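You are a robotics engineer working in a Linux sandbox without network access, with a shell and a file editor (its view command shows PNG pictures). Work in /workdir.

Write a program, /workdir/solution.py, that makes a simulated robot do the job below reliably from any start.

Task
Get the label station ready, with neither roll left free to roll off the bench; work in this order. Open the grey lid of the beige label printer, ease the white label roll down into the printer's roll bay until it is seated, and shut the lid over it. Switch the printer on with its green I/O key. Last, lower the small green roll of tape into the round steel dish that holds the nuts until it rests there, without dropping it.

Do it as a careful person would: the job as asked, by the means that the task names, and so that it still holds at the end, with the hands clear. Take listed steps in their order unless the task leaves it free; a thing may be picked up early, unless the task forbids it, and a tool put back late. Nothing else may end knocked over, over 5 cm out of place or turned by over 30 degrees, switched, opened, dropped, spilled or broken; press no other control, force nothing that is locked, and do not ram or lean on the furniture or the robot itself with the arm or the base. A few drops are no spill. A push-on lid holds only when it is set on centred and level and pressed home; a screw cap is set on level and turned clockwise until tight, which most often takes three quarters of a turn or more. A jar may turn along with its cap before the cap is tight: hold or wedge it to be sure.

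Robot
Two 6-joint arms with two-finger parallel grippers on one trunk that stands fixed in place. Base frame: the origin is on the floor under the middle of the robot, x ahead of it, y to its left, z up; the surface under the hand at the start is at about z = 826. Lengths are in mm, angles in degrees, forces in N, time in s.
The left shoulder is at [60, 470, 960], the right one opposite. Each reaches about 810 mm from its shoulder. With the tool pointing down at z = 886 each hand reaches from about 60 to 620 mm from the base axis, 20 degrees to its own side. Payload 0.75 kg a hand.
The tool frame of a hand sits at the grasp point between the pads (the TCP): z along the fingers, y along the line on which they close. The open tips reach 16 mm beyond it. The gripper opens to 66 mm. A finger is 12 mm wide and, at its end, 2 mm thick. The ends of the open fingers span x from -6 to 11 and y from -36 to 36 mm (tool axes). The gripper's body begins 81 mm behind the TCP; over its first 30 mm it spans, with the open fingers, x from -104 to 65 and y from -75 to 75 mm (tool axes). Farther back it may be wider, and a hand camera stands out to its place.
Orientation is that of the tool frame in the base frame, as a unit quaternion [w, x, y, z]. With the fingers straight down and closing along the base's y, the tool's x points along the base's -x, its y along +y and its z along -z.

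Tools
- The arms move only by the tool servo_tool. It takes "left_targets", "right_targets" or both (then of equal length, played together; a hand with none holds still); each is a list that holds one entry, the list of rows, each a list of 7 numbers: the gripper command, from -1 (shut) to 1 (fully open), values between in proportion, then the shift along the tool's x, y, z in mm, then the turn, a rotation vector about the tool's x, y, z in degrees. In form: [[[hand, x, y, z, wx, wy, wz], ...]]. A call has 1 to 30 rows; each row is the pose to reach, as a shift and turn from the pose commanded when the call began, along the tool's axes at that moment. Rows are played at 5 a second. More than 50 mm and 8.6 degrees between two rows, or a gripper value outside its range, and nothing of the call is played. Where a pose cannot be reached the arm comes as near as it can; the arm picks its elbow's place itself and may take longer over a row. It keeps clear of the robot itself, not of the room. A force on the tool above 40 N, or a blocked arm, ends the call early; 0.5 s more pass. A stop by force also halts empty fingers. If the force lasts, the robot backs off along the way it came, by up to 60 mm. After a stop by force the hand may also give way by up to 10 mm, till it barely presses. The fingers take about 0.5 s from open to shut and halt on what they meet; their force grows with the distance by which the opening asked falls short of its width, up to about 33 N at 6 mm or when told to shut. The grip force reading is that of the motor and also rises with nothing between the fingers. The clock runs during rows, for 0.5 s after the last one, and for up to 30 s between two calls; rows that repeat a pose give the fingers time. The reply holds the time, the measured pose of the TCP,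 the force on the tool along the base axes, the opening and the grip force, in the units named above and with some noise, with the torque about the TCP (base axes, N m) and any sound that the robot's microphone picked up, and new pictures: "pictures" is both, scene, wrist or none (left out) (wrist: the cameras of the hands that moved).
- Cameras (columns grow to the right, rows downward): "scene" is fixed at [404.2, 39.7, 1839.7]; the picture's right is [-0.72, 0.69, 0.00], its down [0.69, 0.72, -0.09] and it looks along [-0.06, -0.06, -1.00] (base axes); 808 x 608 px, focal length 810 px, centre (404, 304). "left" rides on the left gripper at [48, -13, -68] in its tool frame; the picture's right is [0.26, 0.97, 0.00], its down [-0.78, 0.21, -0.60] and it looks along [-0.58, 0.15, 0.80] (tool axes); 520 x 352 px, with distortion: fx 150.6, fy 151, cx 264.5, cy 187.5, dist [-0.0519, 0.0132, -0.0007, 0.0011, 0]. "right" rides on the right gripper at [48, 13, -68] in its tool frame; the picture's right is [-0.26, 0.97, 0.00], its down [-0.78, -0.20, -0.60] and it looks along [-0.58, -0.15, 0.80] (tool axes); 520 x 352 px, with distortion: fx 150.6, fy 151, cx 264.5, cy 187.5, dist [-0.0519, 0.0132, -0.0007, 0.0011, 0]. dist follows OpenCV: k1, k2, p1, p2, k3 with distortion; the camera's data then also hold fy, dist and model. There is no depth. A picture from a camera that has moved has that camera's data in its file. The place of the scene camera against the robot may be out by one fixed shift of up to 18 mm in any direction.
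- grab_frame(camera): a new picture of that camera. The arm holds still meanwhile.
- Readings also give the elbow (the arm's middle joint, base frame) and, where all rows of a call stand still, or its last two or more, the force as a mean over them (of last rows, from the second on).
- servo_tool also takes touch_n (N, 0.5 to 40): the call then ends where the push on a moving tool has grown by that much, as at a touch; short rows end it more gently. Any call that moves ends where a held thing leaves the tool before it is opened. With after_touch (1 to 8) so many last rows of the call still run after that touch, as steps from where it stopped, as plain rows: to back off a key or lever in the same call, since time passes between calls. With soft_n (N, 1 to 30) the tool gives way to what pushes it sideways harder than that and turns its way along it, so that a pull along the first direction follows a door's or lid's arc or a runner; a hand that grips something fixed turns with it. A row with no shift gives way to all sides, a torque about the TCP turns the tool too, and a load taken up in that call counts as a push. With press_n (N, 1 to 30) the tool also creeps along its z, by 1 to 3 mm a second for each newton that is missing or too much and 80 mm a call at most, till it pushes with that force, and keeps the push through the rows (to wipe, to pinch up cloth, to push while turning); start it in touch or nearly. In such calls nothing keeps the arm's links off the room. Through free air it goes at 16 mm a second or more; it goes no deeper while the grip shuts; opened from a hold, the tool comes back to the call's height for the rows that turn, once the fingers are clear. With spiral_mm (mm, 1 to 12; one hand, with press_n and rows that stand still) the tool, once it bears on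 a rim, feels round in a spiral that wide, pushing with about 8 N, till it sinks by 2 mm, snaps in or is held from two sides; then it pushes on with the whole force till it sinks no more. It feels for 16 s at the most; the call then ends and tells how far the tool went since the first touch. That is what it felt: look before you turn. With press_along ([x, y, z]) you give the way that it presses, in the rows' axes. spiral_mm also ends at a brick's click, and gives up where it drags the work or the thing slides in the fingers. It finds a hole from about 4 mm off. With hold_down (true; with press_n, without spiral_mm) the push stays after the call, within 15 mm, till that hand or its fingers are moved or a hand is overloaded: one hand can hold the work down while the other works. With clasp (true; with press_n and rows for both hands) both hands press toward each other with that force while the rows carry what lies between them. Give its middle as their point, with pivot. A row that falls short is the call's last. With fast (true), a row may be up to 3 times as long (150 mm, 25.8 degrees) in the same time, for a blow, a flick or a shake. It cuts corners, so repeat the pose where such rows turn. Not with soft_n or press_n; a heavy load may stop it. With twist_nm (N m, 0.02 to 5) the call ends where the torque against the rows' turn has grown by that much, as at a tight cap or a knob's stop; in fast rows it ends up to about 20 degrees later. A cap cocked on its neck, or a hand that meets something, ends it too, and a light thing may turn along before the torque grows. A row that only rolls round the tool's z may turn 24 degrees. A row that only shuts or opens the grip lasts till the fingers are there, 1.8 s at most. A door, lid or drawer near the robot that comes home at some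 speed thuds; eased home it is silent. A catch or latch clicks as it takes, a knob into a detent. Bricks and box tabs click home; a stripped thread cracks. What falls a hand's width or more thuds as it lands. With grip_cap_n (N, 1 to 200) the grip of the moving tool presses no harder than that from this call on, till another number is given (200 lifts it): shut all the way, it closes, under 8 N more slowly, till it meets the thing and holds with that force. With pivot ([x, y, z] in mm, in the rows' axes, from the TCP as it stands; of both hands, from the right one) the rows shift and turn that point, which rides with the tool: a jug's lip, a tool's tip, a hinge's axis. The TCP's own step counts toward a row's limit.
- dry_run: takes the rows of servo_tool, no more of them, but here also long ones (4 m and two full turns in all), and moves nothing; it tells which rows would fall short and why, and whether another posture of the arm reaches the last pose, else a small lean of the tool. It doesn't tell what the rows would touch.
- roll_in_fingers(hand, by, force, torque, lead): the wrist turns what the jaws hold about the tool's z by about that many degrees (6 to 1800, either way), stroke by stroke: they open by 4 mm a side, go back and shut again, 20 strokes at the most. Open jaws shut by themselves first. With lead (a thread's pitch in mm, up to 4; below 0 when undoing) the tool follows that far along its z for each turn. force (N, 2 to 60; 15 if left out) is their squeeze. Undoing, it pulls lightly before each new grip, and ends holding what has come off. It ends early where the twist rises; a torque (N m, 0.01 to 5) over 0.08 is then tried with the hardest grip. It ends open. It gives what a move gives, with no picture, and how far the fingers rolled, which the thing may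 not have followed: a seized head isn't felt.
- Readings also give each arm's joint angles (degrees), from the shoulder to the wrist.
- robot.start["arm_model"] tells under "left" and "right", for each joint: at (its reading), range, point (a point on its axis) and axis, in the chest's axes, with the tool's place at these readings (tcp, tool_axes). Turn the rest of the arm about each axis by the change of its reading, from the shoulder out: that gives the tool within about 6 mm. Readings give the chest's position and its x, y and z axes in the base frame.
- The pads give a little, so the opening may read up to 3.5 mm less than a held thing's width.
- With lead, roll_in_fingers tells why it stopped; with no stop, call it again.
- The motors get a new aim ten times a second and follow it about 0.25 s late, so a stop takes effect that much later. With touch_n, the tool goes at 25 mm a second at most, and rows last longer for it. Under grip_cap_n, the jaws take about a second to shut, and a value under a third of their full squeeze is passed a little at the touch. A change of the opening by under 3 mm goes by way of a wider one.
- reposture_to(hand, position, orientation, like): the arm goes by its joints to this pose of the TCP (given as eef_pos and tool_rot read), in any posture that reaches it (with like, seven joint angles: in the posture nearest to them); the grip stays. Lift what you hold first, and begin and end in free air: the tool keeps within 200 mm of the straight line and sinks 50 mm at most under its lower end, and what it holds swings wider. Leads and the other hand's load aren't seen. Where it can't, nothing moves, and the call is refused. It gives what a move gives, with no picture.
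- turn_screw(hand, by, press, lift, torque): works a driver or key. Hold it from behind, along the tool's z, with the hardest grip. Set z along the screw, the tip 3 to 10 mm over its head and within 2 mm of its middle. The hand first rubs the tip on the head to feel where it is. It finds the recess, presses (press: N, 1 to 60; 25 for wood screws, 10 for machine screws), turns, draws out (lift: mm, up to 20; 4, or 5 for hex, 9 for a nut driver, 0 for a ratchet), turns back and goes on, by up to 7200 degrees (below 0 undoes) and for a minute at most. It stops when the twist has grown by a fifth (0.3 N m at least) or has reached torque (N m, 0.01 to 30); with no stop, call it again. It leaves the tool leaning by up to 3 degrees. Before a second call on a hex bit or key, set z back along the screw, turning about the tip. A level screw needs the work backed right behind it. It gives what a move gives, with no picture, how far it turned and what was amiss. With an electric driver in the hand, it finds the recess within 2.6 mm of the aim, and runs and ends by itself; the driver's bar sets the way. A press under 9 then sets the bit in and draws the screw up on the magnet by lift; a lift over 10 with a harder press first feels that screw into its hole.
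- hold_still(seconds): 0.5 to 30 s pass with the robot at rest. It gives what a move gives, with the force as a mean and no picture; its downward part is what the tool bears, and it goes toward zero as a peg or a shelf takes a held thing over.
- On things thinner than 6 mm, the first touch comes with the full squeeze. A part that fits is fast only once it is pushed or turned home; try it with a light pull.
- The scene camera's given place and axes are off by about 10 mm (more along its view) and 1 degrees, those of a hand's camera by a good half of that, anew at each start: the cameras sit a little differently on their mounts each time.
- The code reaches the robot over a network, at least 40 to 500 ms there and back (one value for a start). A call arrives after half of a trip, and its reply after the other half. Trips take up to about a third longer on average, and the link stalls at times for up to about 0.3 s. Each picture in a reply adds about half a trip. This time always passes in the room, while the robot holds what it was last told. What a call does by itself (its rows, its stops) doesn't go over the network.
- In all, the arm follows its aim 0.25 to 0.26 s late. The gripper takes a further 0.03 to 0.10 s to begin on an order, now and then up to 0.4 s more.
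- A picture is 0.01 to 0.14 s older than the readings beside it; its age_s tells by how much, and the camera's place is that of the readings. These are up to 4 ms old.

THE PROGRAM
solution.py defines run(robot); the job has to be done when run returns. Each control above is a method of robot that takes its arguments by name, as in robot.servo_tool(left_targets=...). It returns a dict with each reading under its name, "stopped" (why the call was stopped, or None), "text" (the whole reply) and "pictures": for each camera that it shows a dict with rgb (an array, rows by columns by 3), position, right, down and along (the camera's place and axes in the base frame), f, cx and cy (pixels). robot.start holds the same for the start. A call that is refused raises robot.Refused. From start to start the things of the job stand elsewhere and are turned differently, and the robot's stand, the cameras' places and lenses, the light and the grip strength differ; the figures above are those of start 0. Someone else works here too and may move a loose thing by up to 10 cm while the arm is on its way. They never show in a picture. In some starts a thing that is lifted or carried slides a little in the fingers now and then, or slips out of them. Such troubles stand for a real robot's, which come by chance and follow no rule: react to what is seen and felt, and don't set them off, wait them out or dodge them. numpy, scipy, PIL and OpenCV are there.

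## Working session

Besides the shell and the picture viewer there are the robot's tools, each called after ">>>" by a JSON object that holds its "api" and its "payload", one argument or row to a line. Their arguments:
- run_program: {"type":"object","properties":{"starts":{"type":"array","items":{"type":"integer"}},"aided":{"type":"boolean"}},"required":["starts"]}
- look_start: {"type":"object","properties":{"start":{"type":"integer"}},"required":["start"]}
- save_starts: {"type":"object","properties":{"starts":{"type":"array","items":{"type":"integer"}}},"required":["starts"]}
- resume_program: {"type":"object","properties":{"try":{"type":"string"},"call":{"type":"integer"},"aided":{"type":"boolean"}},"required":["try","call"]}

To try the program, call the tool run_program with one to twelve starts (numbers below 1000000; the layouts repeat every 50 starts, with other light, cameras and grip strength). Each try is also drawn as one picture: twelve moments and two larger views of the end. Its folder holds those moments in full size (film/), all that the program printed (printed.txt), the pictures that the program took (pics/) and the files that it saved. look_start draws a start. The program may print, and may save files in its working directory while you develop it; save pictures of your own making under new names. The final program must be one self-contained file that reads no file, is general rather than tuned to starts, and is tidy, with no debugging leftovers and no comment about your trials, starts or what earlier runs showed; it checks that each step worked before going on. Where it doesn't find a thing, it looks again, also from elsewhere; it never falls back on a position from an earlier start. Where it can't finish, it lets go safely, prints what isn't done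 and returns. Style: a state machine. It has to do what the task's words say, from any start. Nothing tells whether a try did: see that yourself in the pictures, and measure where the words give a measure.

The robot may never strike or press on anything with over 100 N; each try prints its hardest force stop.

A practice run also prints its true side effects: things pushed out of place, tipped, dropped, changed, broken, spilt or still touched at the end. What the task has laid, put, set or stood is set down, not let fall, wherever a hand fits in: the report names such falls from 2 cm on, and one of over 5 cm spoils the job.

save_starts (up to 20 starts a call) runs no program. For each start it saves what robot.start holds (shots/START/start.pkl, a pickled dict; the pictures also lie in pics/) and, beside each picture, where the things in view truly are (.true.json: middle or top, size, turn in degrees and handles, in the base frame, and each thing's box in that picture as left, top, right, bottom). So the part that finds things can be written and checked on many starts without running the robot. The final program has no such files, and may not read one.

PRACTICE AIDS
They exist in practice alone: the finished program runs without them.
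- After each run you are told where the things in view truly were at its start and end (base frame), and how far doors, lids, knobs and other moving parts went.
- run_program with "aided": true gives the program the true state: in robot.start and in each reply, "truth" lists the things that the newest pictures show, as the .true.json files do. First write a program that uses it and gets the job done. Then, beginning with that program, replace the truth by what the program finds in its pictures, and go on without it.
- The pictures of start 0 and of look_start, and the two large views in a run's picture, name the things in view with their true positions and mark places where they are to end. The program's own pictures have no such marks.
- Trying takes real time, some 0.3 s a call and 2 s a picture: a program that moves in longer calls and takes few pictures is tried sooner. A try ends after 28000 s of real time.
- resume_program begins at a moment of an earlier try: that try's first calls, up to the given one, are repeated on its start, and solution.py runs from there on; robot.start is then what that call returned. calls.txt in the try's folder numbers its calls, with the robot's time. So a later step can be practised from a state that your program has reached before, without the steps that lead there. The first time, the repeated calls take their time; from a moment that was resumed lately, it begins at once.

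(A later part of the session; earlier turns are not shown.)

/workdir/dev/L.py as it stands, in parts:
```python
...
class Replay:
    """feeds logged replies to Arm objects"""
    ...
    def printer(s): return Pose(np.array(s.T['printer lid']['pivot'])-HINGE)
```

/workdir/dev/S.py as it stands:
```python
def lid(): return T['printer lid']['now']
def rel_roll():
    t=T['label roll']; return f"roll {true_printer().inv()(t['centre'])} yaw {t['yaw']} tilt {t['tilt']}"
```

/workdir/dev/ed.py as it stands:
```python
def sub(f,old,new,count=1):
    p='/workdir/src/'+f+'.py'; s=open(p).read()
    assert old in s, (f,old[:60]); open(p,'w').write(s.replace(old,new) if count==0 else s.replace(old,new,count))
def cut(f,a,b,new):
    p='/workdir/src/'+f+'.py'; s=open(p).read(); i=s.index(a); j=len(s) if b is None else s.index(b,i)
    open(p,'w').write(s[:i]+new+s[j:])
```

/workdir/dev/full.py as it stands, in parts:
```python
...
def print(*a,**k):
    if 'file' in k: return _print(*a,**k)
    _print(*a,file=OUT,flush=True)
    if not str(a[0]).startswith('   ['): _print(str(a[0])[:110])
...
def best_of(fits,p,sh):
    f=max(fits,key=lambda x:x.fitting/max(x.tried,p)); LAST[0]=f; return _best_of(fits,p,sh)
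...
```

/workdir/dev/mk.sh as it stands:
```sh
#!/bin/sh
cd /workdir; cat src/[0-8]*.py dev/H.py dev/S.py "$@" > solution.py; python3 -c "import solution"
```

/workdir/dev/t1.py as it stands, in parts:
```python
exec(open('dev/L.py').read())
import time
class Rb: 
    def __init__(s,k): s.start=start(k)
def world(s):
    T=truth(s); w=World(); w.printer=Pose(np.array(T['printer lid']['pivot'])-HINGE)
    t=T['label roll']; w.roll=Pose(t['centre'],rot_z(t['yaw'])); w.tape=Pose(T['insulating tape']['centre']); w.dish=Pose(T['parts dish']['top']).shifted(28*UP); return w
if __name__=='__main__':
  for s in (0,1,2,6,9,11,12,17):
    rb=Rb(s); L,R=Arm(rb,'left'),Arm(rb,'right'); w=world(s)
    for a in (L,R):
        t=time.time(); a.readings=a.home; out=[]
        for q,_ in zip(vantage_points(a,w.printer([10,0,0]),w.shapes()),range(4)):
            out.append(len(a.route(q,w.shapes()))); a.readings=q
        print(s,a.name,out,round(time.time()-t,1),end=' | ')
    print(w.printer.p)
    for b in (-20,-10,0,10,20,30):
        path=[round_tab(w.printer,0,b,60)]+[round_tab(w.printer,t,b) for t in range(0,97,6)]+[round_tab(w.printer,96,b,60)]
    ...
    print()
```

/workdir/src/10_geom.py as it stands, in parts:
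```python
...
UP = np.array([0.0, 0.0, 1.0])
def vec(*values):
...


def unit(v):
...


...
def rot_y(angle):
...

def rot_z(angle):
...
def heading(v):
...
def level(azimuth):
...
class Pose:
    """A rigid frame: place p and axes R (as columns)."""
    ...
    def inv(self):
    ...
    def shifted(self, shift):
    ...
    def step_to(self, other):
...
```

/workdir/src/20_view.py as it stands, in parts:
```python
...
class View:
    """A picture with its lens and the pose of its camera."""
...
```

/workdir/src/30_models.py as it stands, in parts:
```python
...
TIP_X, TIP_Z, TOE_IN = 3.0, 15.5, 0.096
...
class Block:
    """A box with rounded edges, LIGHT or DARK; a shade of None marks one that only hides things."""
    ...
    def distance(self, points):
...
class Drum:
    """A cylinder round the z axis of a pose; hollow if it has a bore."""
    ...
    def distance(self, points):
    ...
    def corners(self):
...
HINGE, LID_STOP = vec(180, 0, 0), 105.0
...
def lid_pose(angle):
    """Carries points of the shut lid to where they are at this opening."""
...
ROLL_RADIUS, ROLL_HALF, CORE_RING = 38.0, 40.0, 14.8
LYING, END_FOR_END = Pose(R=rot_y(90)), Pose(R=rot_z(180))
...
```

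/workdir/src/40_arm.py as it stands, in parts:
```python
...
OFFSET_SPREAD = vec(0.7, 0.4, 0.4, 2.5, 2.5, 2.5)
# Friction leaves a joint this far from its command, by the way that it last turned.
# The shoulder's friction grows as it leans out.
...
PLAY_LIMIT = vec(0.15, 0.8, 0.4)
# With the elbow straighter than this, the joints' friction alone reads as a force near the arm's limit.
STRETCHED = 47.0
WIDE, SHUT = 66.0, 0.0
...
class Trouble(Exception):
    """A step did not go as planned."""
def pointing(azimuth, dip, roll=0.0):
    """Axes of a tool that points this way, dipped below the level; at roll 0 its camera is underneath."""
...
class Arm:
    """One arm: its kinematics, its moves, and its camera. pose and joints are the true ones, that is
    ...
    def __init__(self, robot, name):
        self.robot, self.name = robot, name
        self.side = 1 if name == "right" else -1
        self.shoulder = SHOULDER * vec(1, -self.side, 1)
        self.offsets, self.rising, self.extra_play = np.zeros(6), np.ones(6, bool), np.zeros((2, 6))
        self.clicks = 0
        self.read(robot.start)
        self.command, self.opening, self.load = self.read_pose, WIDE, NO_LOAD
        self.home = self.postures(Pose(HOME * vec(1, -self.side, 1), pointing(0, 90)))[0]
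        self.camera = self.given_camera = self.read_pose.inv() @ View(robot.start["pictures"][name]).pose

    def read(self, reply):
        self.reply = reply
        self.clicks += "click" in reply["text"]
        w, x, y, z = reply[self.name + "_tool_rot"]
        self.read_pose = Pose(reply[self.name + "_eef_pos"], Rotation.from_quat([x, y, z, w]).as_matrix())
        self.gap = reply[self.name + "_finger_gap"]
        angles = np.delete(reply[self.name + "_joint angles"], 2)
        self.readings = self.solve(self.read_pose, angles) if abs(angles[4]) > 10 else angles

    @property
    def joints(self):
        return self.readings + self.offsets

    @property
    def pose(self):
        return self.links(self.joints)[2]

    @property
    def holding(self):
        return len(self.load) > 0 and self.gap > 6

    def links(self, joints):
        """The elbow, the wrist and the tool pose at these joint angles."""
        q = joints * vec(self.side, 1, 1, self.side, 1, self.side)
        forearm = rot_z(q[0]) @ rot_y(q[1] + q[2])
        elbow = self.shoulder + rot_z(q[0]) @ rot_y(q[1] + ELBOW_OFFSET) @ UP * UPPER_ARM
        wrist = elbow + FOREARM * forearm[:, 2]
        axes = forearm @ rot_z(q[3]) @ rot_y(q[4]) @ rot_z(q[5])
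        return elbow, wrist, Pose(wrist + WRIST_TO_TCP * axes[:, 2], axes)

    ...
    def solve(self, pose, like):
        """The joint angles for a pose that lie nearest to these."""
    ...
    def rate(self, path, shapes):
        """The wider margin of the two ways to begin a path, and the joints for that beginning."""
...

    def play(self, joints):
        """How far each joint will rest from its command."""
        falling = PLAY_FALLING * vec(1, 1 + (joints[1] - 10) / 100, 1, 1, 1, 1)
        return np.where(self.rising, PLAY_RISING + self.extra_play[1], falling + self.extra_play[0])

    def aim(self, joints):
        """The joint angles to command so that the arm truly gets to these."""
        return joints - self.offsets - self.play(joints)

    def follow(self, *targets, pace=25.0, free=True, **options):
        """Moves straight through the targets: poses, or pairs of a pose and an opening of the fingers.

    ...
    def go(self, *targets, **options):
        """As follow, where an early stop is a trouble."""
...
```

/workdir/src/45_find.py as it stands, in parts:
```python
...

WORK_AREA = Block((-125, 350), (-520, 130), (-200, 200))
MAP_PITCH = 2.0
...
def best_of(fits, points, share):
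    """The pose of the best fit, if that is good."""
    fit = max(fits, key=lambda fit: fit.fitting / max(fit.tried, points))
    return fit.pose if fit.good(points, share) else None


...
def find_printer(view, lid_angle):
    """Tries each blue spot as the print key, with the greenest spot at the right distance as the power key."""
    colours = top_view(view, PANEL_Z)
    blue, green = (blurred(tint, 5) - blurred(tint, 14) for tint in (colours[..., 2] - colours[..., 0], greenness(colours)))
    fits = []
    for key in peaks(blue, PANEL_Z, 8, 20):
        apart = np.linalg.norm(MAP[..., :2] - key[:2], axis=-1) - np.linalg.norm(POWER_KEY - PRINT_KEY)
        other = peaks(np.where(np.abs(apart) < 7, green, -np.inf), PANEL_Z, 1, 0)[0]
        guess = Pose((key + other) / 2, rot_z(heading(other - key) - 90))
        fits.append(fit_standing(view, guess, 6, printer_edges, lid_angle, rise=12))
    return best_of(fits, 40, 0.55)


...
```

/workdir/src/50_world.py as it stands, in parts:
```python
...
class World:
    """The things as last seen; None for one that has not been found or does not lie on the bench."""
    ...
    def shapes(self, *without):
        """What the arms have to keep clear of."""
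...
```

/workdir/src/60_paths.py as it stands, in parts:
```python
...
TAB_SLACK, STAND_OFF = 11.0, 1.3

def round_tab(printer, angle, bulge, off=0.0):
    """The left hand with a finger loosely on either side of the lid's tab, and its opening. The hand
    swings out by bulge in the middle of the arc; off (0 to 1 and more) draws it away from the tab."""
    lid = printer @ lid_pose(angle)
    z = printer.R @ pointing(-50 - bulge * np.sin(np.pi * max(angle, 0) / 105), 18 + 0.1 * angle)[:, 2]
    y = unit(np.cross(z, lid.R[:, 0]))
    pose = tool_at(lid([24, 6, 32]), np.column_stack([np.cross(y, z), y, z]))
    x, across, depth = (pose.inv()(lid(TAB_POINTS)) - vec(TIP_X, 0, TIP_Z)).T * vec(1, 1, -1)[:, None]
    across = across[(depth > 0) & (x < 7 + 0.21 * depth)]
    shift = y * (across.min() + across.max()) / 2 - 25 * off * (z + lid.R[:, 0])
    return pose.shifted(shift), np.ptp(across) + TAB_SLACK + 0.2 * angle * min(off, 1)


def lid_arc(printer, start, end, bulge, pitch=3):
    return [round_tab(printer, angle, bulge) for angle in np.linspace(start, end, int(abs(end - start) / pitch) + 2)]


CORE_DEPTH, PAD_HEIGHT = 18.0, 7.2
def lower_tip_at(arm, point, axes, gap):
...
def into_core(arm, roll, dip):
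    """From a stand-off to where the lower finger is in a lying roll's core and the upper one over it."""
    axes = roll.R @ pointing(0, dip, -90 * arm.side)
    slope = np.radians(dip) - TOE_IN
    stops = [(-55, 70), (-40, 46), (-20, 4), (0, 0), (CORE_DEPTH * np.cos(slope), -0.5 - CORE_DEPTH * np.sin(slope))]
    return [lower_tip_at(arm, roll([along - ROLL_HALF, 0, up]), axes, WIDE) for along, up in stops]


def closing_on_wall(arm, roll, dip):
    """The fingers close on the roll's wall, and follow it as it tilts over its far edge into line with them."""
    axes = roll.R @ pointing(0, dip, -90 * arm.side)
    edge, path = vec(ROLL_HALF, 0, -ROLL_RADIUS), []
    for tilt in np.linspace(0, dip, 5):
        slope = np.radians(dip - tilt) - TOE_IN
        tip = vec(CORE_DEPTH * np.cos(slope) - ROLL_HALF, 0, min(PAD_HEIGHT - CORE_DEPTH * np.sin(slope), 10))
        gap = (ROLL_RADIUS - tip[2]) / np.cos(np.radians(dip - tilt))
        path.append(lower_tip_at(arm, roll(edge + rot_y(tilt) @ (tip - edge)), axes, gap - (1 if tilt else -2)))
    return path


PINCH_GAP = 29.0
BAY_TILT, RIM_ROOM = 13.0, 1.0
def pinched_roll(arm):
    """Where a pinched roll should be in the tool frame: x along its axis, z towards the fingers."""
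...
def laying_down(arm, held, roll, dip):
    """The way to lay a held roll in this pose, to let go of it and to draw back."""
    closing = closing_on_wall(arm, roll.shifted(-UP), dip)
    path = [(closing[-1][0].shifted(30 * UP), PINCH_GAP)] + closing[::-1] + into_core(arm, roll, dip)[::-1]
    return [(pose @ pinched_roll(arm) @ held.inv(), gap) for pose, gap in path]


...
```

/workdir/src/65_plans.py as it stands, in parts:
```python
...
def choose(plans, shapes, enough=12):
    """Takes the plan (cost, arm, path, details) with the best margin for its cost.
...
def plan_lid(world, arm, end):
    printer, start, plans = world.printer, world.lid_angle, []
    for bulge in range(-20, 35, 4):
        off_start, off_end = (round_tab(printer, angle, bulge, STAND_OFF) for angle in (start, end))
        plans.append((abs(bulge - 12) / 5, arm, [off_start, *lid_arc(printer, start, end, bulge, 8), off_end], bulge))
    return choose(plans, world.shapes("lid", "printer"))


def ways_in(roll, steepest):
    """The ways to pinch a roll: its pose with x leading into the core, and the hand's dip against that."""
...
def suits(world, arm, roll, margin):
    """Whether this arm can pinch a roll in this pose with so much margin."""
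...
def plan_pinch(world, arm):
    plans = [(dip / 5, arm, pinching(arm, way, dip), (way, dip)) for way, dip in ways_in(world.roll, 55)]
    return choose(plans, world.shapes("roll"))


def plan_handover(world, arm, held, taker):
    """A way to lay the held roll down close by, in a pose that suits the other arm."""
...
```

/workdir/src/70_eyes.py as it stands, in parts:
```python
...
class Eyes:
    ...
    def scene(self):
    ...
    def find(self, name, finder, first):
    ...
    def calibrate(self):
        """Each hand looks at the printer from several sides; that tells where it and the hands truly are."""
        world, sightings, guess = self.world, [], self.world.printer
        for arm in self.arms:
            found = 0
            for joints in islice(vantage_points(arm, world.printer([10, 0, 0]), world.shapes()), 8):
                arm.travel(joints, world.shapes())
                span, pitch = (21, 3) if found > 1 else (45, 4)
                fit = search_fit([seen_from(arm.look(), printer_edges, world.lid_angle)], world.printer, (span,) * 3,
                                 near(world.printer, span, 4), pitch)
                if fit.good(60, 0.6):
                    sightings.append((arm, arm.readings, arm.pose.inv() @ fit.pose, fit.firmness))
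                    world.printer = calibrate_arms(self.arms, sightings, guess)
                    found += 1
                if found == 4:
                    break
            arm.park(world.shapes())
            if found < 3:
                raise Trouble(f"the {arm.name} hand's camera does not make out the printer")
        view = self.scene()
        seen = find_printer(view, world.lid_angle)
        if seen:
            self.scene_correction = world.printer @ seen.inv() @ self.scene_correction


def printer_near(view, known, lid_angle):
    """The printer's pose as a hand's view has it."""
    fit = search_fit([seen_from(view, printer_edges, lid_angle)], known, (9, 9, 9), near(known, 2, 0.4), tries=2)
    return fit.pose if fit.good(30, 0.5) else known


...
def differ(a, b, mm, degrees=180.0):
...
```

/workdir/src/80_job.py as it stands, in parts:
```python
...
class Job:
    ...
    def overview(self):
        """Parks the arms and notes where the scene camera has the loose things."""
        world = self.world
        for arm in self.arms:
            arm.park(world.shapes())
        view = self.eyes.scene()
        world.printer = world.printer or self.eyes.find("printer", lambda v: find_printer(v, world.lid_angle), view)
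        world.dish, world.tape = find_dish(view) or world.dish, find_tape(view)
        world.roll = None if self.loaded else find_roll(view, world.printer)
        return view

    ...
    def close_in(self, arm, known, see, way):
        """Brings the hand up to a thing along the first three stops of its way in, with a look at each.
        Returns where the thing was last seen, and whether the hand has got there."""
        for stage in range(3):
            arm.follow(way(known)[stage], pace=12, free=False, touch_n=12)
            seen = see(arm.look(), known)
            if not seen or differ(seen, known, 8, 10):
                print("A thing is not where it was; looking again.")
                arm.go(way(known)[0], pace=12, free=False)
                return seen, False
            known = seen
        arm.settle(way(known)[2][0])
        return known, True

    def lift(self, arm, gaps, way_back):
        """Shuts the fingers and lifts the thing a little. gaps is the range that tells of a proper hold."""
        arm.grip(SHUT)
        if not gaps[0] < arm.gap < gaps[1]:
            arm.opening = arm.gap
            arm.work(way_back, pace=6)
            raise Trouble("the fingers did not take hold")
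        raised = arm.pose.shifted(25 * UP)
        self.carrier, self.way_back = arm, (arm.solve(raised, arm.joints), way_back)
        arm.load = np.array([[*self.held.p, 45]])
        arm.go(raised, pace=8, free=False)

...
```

```bash
cd /workdir; python3 - <<'E'
exec(open('dev/ed.py').read())
cut('60_paths','def round_tab','    y = unit(np.cross(z, lid','''def round_tab(printer, angle, style, off=0.0):
    """The left hand with a finger loosely on either side of the lid's tab, and its opening.

    style tells by how much the hand swings out in the middle of the arc, and swings in and dips at its top;
    off (0 to 1 and more) draws it away from the tab."""
    lid, share, (bulge, veer, dip) = printer @ lid_pose(angle), max(angle, 0) / LID_STOP, style
    z = printer.R @ pointing(-50 - bulge * np.sin(np.pi * share) + veer * share, 18 + dip * share)[:, 2]
''')
sub('60_paths','''def lid_arc(printer, start, end, bulge, pitch=3):
    return [round_tab(printer, angle, bulge)''','''def lid_arc(printer, start, end, style, pitch=3):
    return [round_tab(printer, angle, style)''')
E
cat > dev/t22.py <<'E'
exec(open('dev/t1.py').read().split("if __name__")[0])
Arm.calibrate=lambda s,p:True
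L=Arm(Rb(0),'left'); w=world(0); w.roll=w.tape=None
from multiprocessing import Pool
def f(xy):
    x,y=xy
    w.printer=Pose([x,y,903]); w.dish=Pose([x+135,y-205,868]); o=[]
    for a in (92,98,104):
        res=[]
        for b in product((-12,-4,4,12,20,28),(0,10,20),(0,10,20,30)):
            path=[round_tab(w.printer,a,b,STAND_OFF),*lid_arc(w.printer,a,-3,b,8),round_tab(w.printer,0,b,STAND_OFF)]
            m,q=L.rate(path,w.shapes('lid','printer'))
            res.append((round(float(m),1),b,round(float(max(p[1] for p in path)))))
        o.append(sorted(res)[::-1][:2])
    return x,y,o
for r in Pool(8).map(f,list(product((305,355,405),(45,95,145)))): print(r)
E
nproc; time python3 dev/t22.py
```

```text
2
(305, 45, [[(19.7, (-12, 20, 20), 69), (16.0, (-12, 10, 20), 63)], [(16.8, (-12, 20, 20), 69), (16.0, (-12, 10, 20), 64)], [(14.6, (-12, 10, 20), 64), (13.8, (-12, 20, 20), 69)]])
(305, 95, [[(15.1, (28, 10, 30), 57), (14.8, (28, 0, 30), 52)], [(12.3, (20, 10, 20), 60), (12.1, (-12, 20, 30), 74)], [(12.1, (-12, 20, 20), 69), (11.6, (-12, 10, 20), 64)]])
(305, 145, [[(21.0, (28, 10, 30), 57), (18.0, (20, 0, 30), 54)], [(19.3, (28, 10, 30), 62), (17.2, (20, 0, 30), 58)], [(14.6, (28, 10, 20), 64), (13.8, (20, 10, 20), 64)]])
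(355, 45, [[(14.4, (-12, 20, 10), 65), (11.8, (-12, 20, 20), 69)], [(14.1, (-12, 20, 10), 65), (7.4, (28, 10, 20), 60)], [(14.2, (-12, 20, 10), 65), (6.2, (-12, 10, 10), 61)]])
(355, 95, [[(18.6, (28, 20, 20), 59), (14.1, (20, 10, 20), 57)], [(12.3, (20, 10, 20), 60), (11.0, (28, 10, 20), 60)], [(8.6, (-12, 20, 10), 65), (7.6, (12, 0, 20), 60)]])
(355, 145, [[(22.4, (28, 20, 20), 59), (19.4, (20, 20, 20), 61)], [(14.4, (12, 10, 20), 61), (12.3, (20, 10, 20), 60)], [(15.0, (12, 10, 20), 64), (14.8, (20, 10, 20), 64)]])
(405, 45, [[(10.3, (20, 20, 10), 59), (9.9, (-12, 20, 10), 65)], [(6.4, (-12, 20, 10), 65), (5.8, (12, 10, 10), 59)], [(2.7, (-12, 20, 10), 65), (2.6, (-12, 20, 0), 62)]])
(405, 95, [[(15.1, (28, 20, 10), 57), (14.7, (12, 10, 10), 56)], [(13.3, (28, 20, 10), 61), (9.2, (12, 10, 10), 59)], [(6.8, (12, 10, 10), 61), (6.5, (20, 10, 10), 61)]])
(405, 145, [[(16.5, (28, 20, 10), 57), (16.5, (12, 10, 10), 56)], [(12.6, (28, 20, 10), 61), (11.5, (4, 10, 10), 59)], [(7.1, (4, 10, 10), 61), (6.8, (12, 10, 10), 61)]])
real	0m7.918s
user	0m14.439s
sys	0m0.083s
```

```bash
cd /workdir; python3 - <<'E'
exec(open('dev/ed.py').read())
# friction model
cut('40_arm','# Friction leaves a joint','# With the elbow straighter','''# A joint gives way to the arm's weight, and friction, which grows with that, keeps it short of its command.
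GIVE = vec(0, 0.072, 0.032, 0.21, 0.11, 0)
SAG, FRICTION = vec(0, 0.12, 0.11, 0, 0, 0), vec(0.19, 0.52, 0.42, 0.16, 0.31, 0.21)
FRICTION_GAIN, PLAY_LIMIT = vec(0, 0.52, 0.2, 0.28, 0, 0), vec(0.15, 0.35, 0.35)
''')
cut('40_arm','    def play(self, joints):','    def aim(','''    def play(self, joints):
        """How far each joint will rest from its command."""
        def height(angles):
            elbow, wrist, tool = self.links(angles)
            return elbow[2] + 1.1 * wrist[2] + 0.55 * (1 + self.burden) * tool.p[2]

        sag = GIVE * (height(joints) - np.array([height(joints + step) for step in np.eye(6)]))
        friction = FRICTION + FRICTION_GAIN * np.abs(sag)
        return SAG + sag + np.where(self.rising, self.extra_play[1] - friction, self.extra_play[0] + friction)

''')
sub('40_arm','''        self.clicks = 0
''','''        self.clicks, self.heavy = 0, False
''')
sub('40_arm','''    def links(self, joints):''','''    @property
    def burden(self):
        return self.holding and self.heavy

    def links(self, joints):''')
sub('80_job','arm.follow(way(known)[stage], pace=12, free=False, touch_n=12)','arm.go(way(known)[stage], pace=12)')
sub('80_job','''        arm.load = np.array([[*self.held.p, 45]])''','''        arm.load, arm.heavy = np.array([[*self.held.p, 45]]), self.onward != self.set_tape''')
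# closing with pull
cut('60_paths','def closing_on_wall','PINCH_GAP =','''def closing_on_wall(arm, roll, dip, pull=1.0):
    """The fingers close on the roll's wall, and follow it as it tilts over its far edge into line with them.
    With a pull of 1 they draw it back meanwhile, so that it leans on nothing beyond it."""
    axes = roll.R @ pointing(0, dip, -90 * arm.side)
    edge, path = vec(ROLL_HALF, 0, -ROLL_RADIUS), []
    for tilt in np.linspace(0, dip, 5):
        slope = np.radians(dip - tilt) - TOE_IN
        tip = vec(CORE_DEPTH * np.cos(slope) - ROLL_HALF, 0, min(PAD_HEIGHT - CORE_DEPTH * np.sin(slope), 10))
        gap = (ROLL_RADIUS - tip[2]) / np.cos(np.radians(dip - tilt))
        drawn = edge - vec(pull * 2 * ROLL_RADIUS * np.sin(np.radians(tilt)), 0, 0)
        path.append(lower_tip_at(arm, roll(drawn + rot_y(tilt) @ (tip - edge)), axes, gap - (1 if tilt else -2)))
    return path


''')
sub('60_paths','closing_on_wall(arm, roll.shifted(-UP), dip)','closing_on_wall(arm, roll.shifted(-UP), dip, pull=0)')
sub('60_paths','np.ptp(across) + TAB_SLACK + 0.2 * angle * min(off, 1)','min(np.ptp(across) + TAB_SLACK + 0.2 * angle * min(off, 1), WIDE)')
cut('65_plans','    for bulge in range(-20, 35, 4):','    return choose(plans, world.shapes("lid"','''    for style in product(range(-20, 35, 4), (0, 10, 20), (10, 20)):
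        off_start, off_end = (round_tab(printer, angle, style, STAND_OFF) for angle in (start, end))
        cost = np.abs(style - vec(12, 0, 10)).sum() / 6
        plans.append((cost, arm, [off_start, *lid_arc(printer, start, end, style, 8), off_end], style))
''')
sub('80_job','bulge','style',0)
# finder
sub('45_find','WORK_AREA = Block((-125, 350), (-520, 130), (-200, 200))','WORK_AREA = Block((-125, 350), (-425, 130), (-200, 200))')
sub('45_find','fit.fitting / max(fit.tried, points))','fit.fitting / max(fit.tried, 2 * points))')
sub('80_job','''        world.dish, world.tape = find_dish''','''        printer = find_printer(view, world.lid_angle)
        if printer and differ(printer, world.printer, 4, 1.5):
            world.printer = Pose(vec(*printer.p[:2], world.printer.p[2]), rot_z(heading(printer.R[:, 0])))
        world.dish, world.tape = find_dish''')
sub('45_find','''    return best_of(fits, 40, 0.55)''','''    return best_of(fits, 40, 0.55)''')
E
cat > dev/t23.py <<'E'
exec(open('dev/t1.py').read().split("if __name__")[0])
Arm.calibrate=lambda s,p:True
A={h:Arm(Rb(0),h) for h in('left','right')}
rows=[r for r in pickle.load(open('dev/lag.pkl','rb')) if r['run']>'017' and r['i']>8]
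E=[]
for r in rows:
    a=A[r['h']]; a.rising=r['run_']>0; a.heavy=(26<r['gap']<30.5 and r['grip']>15); a.load=np.ones((1,4)); a.gap=28
    e=r['lag']-a.play(r['q']); e[~((abs(r['run_'])>.8)&(r['dq']*np.sign(r['run_'])>.4))]=np.nan; E.append(e)
print(np.nanmedian(E,0),1.48*np.nanmedian(np.abs(E),0))
# printer refit in scene views
import time
for run in ('019_start2','019_start7','019_start13'):
    R=Replay(run); first=None
    for i,n,kw,r in R:
        if n=='grab_frame' and kw['camera']=='scene':
            v=View(r['pictures']['scene']); t=time.time(); p=find_printer(v,R.T['printer lid']['now'] if 'printer lid' in R.T else 0)
            first=first or p
            print(run,i,round(R.T['printer lid']['now']),p and first.step_to(p),round(time.time()-t,2))
            if i>130: break
E
python3 dev/t23.py
```

```text
[ 0.    0.01  0.   -0.02  0.01 -0.01] [0.12 0.13 0.16 0.29 0.21 0.32]
019_start2 5 0 [0. 0. 0. 0. 0. 0.] 1.2
019_start2 41 0 [-0.    0.01 -0.04  0.    0.   -0.  ] 1.21
019_start2 42 0 [-0.01  0.01 -0.07  0.    0.   -0.  ] 1.19
019_start2 59 92 [-0.32  0.2  -0.53 -0.17 -0.3   0.18] 1.25
019_start2 83 102 [-0.59  6.26 -0.38 -0.19 -0.33 -1.67] 1.26
019_start2 121 102 [-0.59  6.15 -0.24 -0.21 -0.34 -1.72] 1.25
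019_start2 124 102 [-0.58  6.15 -0.23 -0.21 -0.34 -1.72] 1.25
019_start2 127 102 [-0.58  6.14 -0.21 -0.21 -0.34 -1.72] 1.28
019_start2 130 102 [-0.58  6.15 -0.24 -0.21 -0.34 -1.72] 1.26
019_start2 133 102 [-0.58  6.15 -0.24 -0.21 -0.34 -1.72] 1.28
019_start7 4 0 [0. 0. 0. 0. 0. 0.] 1.22
019_start7 27 0 [ 0.   -0.01  0.01 -0.   -0.   -0.02] 1.23
019_start7 28 0 [-0.   -0.   -0.01 -0.01 -0.   -0.01] 1.22
019_start7 45 93 [ 0.36 -0.03  2.88  0.04 -0.08 -0.02] 1.25
019_start7 67 93 [ 0.38 -0.04  2.92  0.05 -0.08 -0.02] 1.26
019_start7 103 93 [ 0.61 -0.01  3.34  0.04 -0.1  -0.02] 1.27
019_start7 119 0 [-0.06 -0.02 -0.21  0.01 -0.01  0.01] 1.22
019_start7 127 0 [-0.03 -0.02 -0.09  0.01 -0.03 -0.02] 1.22
019_start7 150 0 [-0.03 -0.02 -0.09  0.   -0.03 -0.02] 1.2
019_start13 4 0 [0. 0. 0. 0. 0. 0.] 1.21
019_start13 28 0 [ 0.02  0.02 -0.06 -0.   -0.   -0.  ] 1.22
019_start13 29 0 [ 0.01  0.02 -0.05 -0.01 -0.01 -0.  ] 1.22
019_start13 48 92 [-0.19 -0.01  0.62 -0.26  0.23  0.3 ] 1.26
019_start13 88 92 [-0.05  0.12  0.11 -0.32  0.1   0.18] 1.23
019_start13 106 0 [-0.04 -0.03  0.08 -0.02  0.01  0.  ] 1.19
019_start13 117 0 [-0.06 -0.06  0.15 -0.03  0.03  0.01] 1.17
019_start13 146 0 [-0.06 -0.07  0.16 -0.03  0.02  0.01] 1.15
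```

```bash
cd /workdir; python3 - <<'E'
exec(open('dev/ed.py').read())
cut('80_job','        world.printer = world.printer or','        world.dish, world.tape = find_dish','''        if world.printer:
            world.printer = printer_from_above(view, world.printer, world.lid_angle)
        else:
            world.printer = self.eyes.find("printer", lambda v: find_printer(v, world.lid_angle), view)
''')
sub('70_eyes','''def printer_near(''','''def printer_from_above(view, known, lid_angle):
    """The printer's pose in the scene camera's view; the known one unless it has been moved."""
    seen = find_printer(view, lid_angle)
    seen = seen and Pose(vec(*seen.p[:2], known.p[2]), rot_z(heading(seen.R[:, 0])))
    return seen if seen and differ(seen, known, 3, 1) else known


def printer_near(''')
cut('70_eyes','''        view = self.scene()
        seen = find_printer''','\n\ndef printer_from','''        seen = find_printer(self.scene(), world.lid_angle) or find_printer(self.scene(), world.lid_angle)
        if not seen:
            raise Trouble("the scene camera does not make out the printer")
        self.scene_correction = world.printer @ seen.inv() @ self.scene_correction
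''')
E
cat > dev/t24.py <<'E'
exec(open('dev/t1.py').read().split("if __name__")[0])
Arm.calibrate=lambda s,p:True
L,R=Arm(Rb(0),'left'),Arm(Rb(0),'right')
for s in range(20):
    w=world(s); print(s,w.printer.p[:2],'roll',w.printer.inv()(w.roll.p)[:2],round(heading(w.roll.R[:,0])),'tape',w.printer.inv()(w.tape.p)[:2],'dish',w.printer.inv()(w.dish.p)[:2])
E
python3 dev/t24.py; python3 - <<'E'
import json
for t in json.load(open('/workdir/shots/0/pics/000_scene.true.json'))['things']: print({k:v for k,v in t.items() if k!='box'})
E
```

```text
0 [405.  45.] roll [ -60. -141.] -116 tape [ -41. -346.] dish [ 135. -205.]
1 [305. 145.] roll [ -68. -216.] -94 tape [  -7. -312.] dish [ 135. -205.]
2 [355.  95.] roll [ -25. -125.] 100 tape [   7. -364.] dish [ 135. -205.]
3 [355.  95.] roll [ -60. -188.] -61 tape [  86. -343.] dish [ 135. -205.]
4 [305. 145.] roll [ -46. -227.] -16 tape [ -64. -335.] dish [ 135. -205.]
5 [355.  95.] roll [ -53. -156.] 110 tape [ -59. -320.] dish [ 135. -205.]
6 [355. 145.] roll [ -29. -167.] -21 tape [  92. -358.] dish [ 135. -205.]
7 [405.  45.] roll [  -8. -279.] -24 tape [ 118. -337.] dish [ 135. -205.]
8 [355. 145.] roll [ -70. -249.] 87 tape [ 176. -372.] dish [ 135. -205.]
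9 [355.  45.] roll [  -1. -197.] 15 tape [ -27. -352.] dish [ 135. -205.]
10 [405.  95.] roll [ -55. -155.] -14 tape [ -44. -355.] dish [ 135. -205.]
11 [405.  95.] roll [ -14. -171.] 13 tape [ -43. -324.] dish [ 135. -205.]
12 [405. 145.] roll [ -62. -229.] 120 tape [ 127. -337.] dish [ 135. -205.]
13 [305. 145.] roll [ -29. -183.] -36 tape [  15. -350.] dish [ 135. -205.]
14 [355.  95.] roll [ -51. -264.] 43 tape [  64. -355.] dish [ 135. -205.]
15 [355.  45.] roll [  -2. -177.] -167 tape [ 144. -365.] dish [ 135. -205.]
16 [405. 145.] roll [ -66. -174.] 95 tape [   8. -325.] dish [ 135. -205.]
17 [305.  95.] roll [ -69. -160.] -85 tape [ -44. -274.] dish [ 135. -205.]
18 [355.  45.] roll [ -70. -207.] -177 tape [ 172. -367.] dish [ 135. -205.]
19 [405.  95.] roll [ -52. -262.] -69 tape [  40. -377.] dish [ 135. -205.]
{'name': 'printer lid', 'centre': [507.0, 45.0, 928.0], 'handles': [[427.0, 45.0, 933.0]], 'moves': 'turns', 'axis': [0.0, 1.0, 0.0], 'pivot': [585.0, 45.0, 903.0], 'now': -0.0, 'shut_open': [0.0, 105.0]}
{'name': 'label roll', 'centre': [345.0, -96.0, 864.0], 'size': [80.0, 76.0, 76.0], 'yaw': -116.0, 'tilt': 0, 'foot_top_z': [826.0, 902.0]}
{'name': 'printer power key', 'centre': [405.0, 85.0, 901.0], 'handles': [[405.0, 85.0, 903.0]], 'moves': 'slides', 'axis': [0.0, 0.0, -1.0], 'now': -0.0, 'shut_open': [0.0, 2.0]}
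{'name': 'insulating tape', 'centre': [364.0, -301.0, 835.0], 'size': [62.0, 62.0, 19.0], 'yaw': 36.0, 'tilt': 0, 'foot_top_z': [826.0, 845.0]}
{'name': 'parts dish', 'top': [540.0, -160.0, 840.0], 'size': [94.0, 94.0], 'yaw': -90.0}
{'name': 'print key', 'centre': [405.0, 5.0, 901.0], 'handles': [[405.0, 5.0, 903.0]], 'moves': 'slides', 'axis': [0.0, 0.0, -1.0], 'now': -0.0, 'shut_open': [0.0, 2.0]}
{'name': 'label printer', 'centre': [467.0, 45.0, 864.0], 'size': [130.0, 236.0, 77.0], 'yaw': -90.0, 'tilt': 0, 'foot_top_z': [826.0, 903.0]}
{'name': 'nut', 'centre': [510.0, -172.0, 844.0], 'size': [19.0, 16.0, 8.0], 'yaw': 25.0, 'tilt': 0, 'foot_top_z': [840.0, 848.0]}
{'name': 'nut', 'centre': [538.0, -163.0, 844.0], 'size': [19.0, 16.0, 8.0], 'yaw': 2.0, 'tilt': 0, 'foot_top_z': [840.0, 848.0]}
{'name': 'nut', 'centre': [532.0, -130.0, 844.0], 'size': [19.0, 16.0, 8.0], 'yaw': -21.0, 'tilt': 0, 'foot_top_z': [840.0, 848.0]}
{'name': 'nut', 'centre': [544.0, -191.0, 844.0], 'size': [19.0, 16.0, 8.0], 'yaw': -90.0, 'tilt': 0, 'foot_top_z': [840.0, 848.0]}
{'name': 'steel parts dish', 'centre': [540.0, -160.0, 847.0], 'size': [150.0, 146.0, 42.0], 'yaw': -90.0, 'tilt': 0, 'foot_top_z': [826.0, 868.0]}
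{'name': 'nut', 'centre': [566.0, -176.0, 844.0], 'size': [19.0, 16.0, 8.0], 'yaw': -67.0, 'tilt': 0, 'foot_top_z': [840.0, 848.0]}
{'name': 'nut', 'centre': [570.0, -149.0, 844.0], 'size': [19.0, 16.0, 8.0], 'yaw': -44.0, 'tilt': 0, 'foot_top_z': [840.0, 848.0]}
```

```bash
cd /workdir; cat > dev/t25.py <<'E'
exec(open('dev/t1.py').read().split("if __name__")[0])
Arm.calibrate=lambda s,p:True
L,R=Arm(Rb(0),'left'),Arm(Rb(0),'right')
from multiprocessing import Pool
def rand_world(k,far=True):
    g=np.random.default_rng(k); w=World(); w.lid_angle=92
    w.printer=Pose([g.choice([305,355,405]),g.choice([45,95,145]),903]); w.dish=Pose(w.printer([135,-205,-35]))
    while True:
        w.tape=Pose(w.printer([g.uniform(-70,180),g.uniform(-380,-275),-67.5]))
        w.roll=None
        if min(s.distance(w.tape.p) for s in w.shapes('tape','bench'))>40: break
    while True:
        p=w.printer([g.uniform(-72,0),g.uniform(-285,-120),-39])
        if far: p=p+level(g.uniform(0,360))*g.uniform(40,100)
        w.roll=Pose(p,rot_z(g.uniform(-180,180)))
        c=Drum(w.roll@LYING,38,40).corners(); c=np.vstack([c,(c[:24]+c[24:])/2])
        if w.printer.inv()(p)[0]>-80 and min(s.distance(c).min() for s in w.shapes('roll','bench'))>8: return w
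def f(k):
    w=rand_world(k,k%2); L.readings=L.home; R.readings=R.home; t=time.process_time()
    o=f"{k} P{w.printer.p[:2]} roll {w.printer.inv()(w.roll.p)[:2].round()} {heading(w.roll.R[:,0]):.0f} tape {w.printer.inv()(w.tape.p)[:2].round()}"
    if suits(w,L,w.roll,9): return 'left',o,0
    try: q,(way,dip)=plan_pinch(w,R)
    except Trouble:
        try: q,(way,dip)=plan_pinch(w,L); return f'left weak {dip}',o,0
        except Trouble: return 'none',o,0
    R.readings=R.solve(closing_on_wall(R,way,dip)[-1][0].shifted(25*UP),q); w.roll=None
    try: plan_handover(w,R,pinched_roll(R),L)
    except Trouble: return 'no handover',o,time.process_time()-t
    return f'right {dip}',o,time.process_time()-t
if __name__=='__main__':
    res=Pool(2).map(f,range(int(sys.argv[1])))
    for par in (0,1): print(sorted(Counter(r[0] for r in res[par::2]).items()))
    print('max cpu',max(r[2] for r in res))
    for r in res:
        if r[0].startswith(('no','left w')): print(r[:2])
E
time python3 dev/t25.py 400
```

```text
[('left', 54), ('right 20', 111), ('right 25', 18), ('right 30', 1), ('right 35', 5), ('right 40', 3), ('right 45', 4), ('right 50', 1), ('right 55', 3)]
[('left', 52), ('left weak 30', 2), ('none', 6), ('right 20', 96), ('right 25', 18), ('right 30', 3), ('right 35', 5), ('right 40', 5), ('right 45', 4), ('right 50', 4), ('right 55', 5)]
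max cpu 0.6432518300000005
('none', '45 P[405.  95.] roll [ -56. -314.] 76 tape [  62. -300.]')
('none', '103 P[355.  45.] roll [   8. -138.] 125 tape [ -14. -361.]')
('none', '161 P[405.  95.] roll [ -57. -344.] 42 tape [ 111. -355.]')
('none', '243 P[405.  95.] roll [ -42. -302.] 77 tape [ 161. -350.]')
('left weak 30', '249 P[405. 145.] roll [ -17. -142.] -46 tape [ -60. -289.]')
('none', '287 P[405. 145.] roll [   6. -148.] -54 tape [ 109. -379.]')
('none', '353 P[305. 145.] roll [  16. -307.] -106 tape [ -57. -303.]')
('left weak 30', '381 P[405. 145.] roll [  -1. -151.] 143 tape [   8. -334.]')
real	0m24.353s
user	0m47.325s
sys	0m0.072s
```

```bash
cd /workdir; python3 - <<'E'
exec(open('dev/ed.py').read())
cut('60_paths','    slope = np.radians(dip) - TOE_IN\n    stops','    return [lower_tip_at(arm, roll([along','''    slope = np.radians(dip) - TOE_IN
    ahead, drop = CORE_DEPTH * np.cos(slope), CORE_DEPTH * np.sin(slope)
    mouth = max(drop - 7, 0)
    stops = [(-55, 70), (-40, 46), (-20, 4 + 2 * mouth), (0, mouth), (ahead, mouth - drop - 0.5)]
''')
sub('65_plans','ways_in(world.roll, 55)','ways_in(world.roll, 45)')
E
cat > dev/sm.py <<'E'
import sys,glob,re
for f in sorted(glob.glob(f'/workdir/runs/{sys.argv[1]}/diag.txt')):
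    print('##',f.split('/')[3])
    for l in open(f):
        if re.search(sys.argv[2],l): print(re.sub(r' +',' ',l.rstrip().split(' tape [')[0])[:int(sys.argv[3]) if len(sys.argv)>3 else 150])
E
dev/mk.sh dev/full.py
```

```text
(no output)
```

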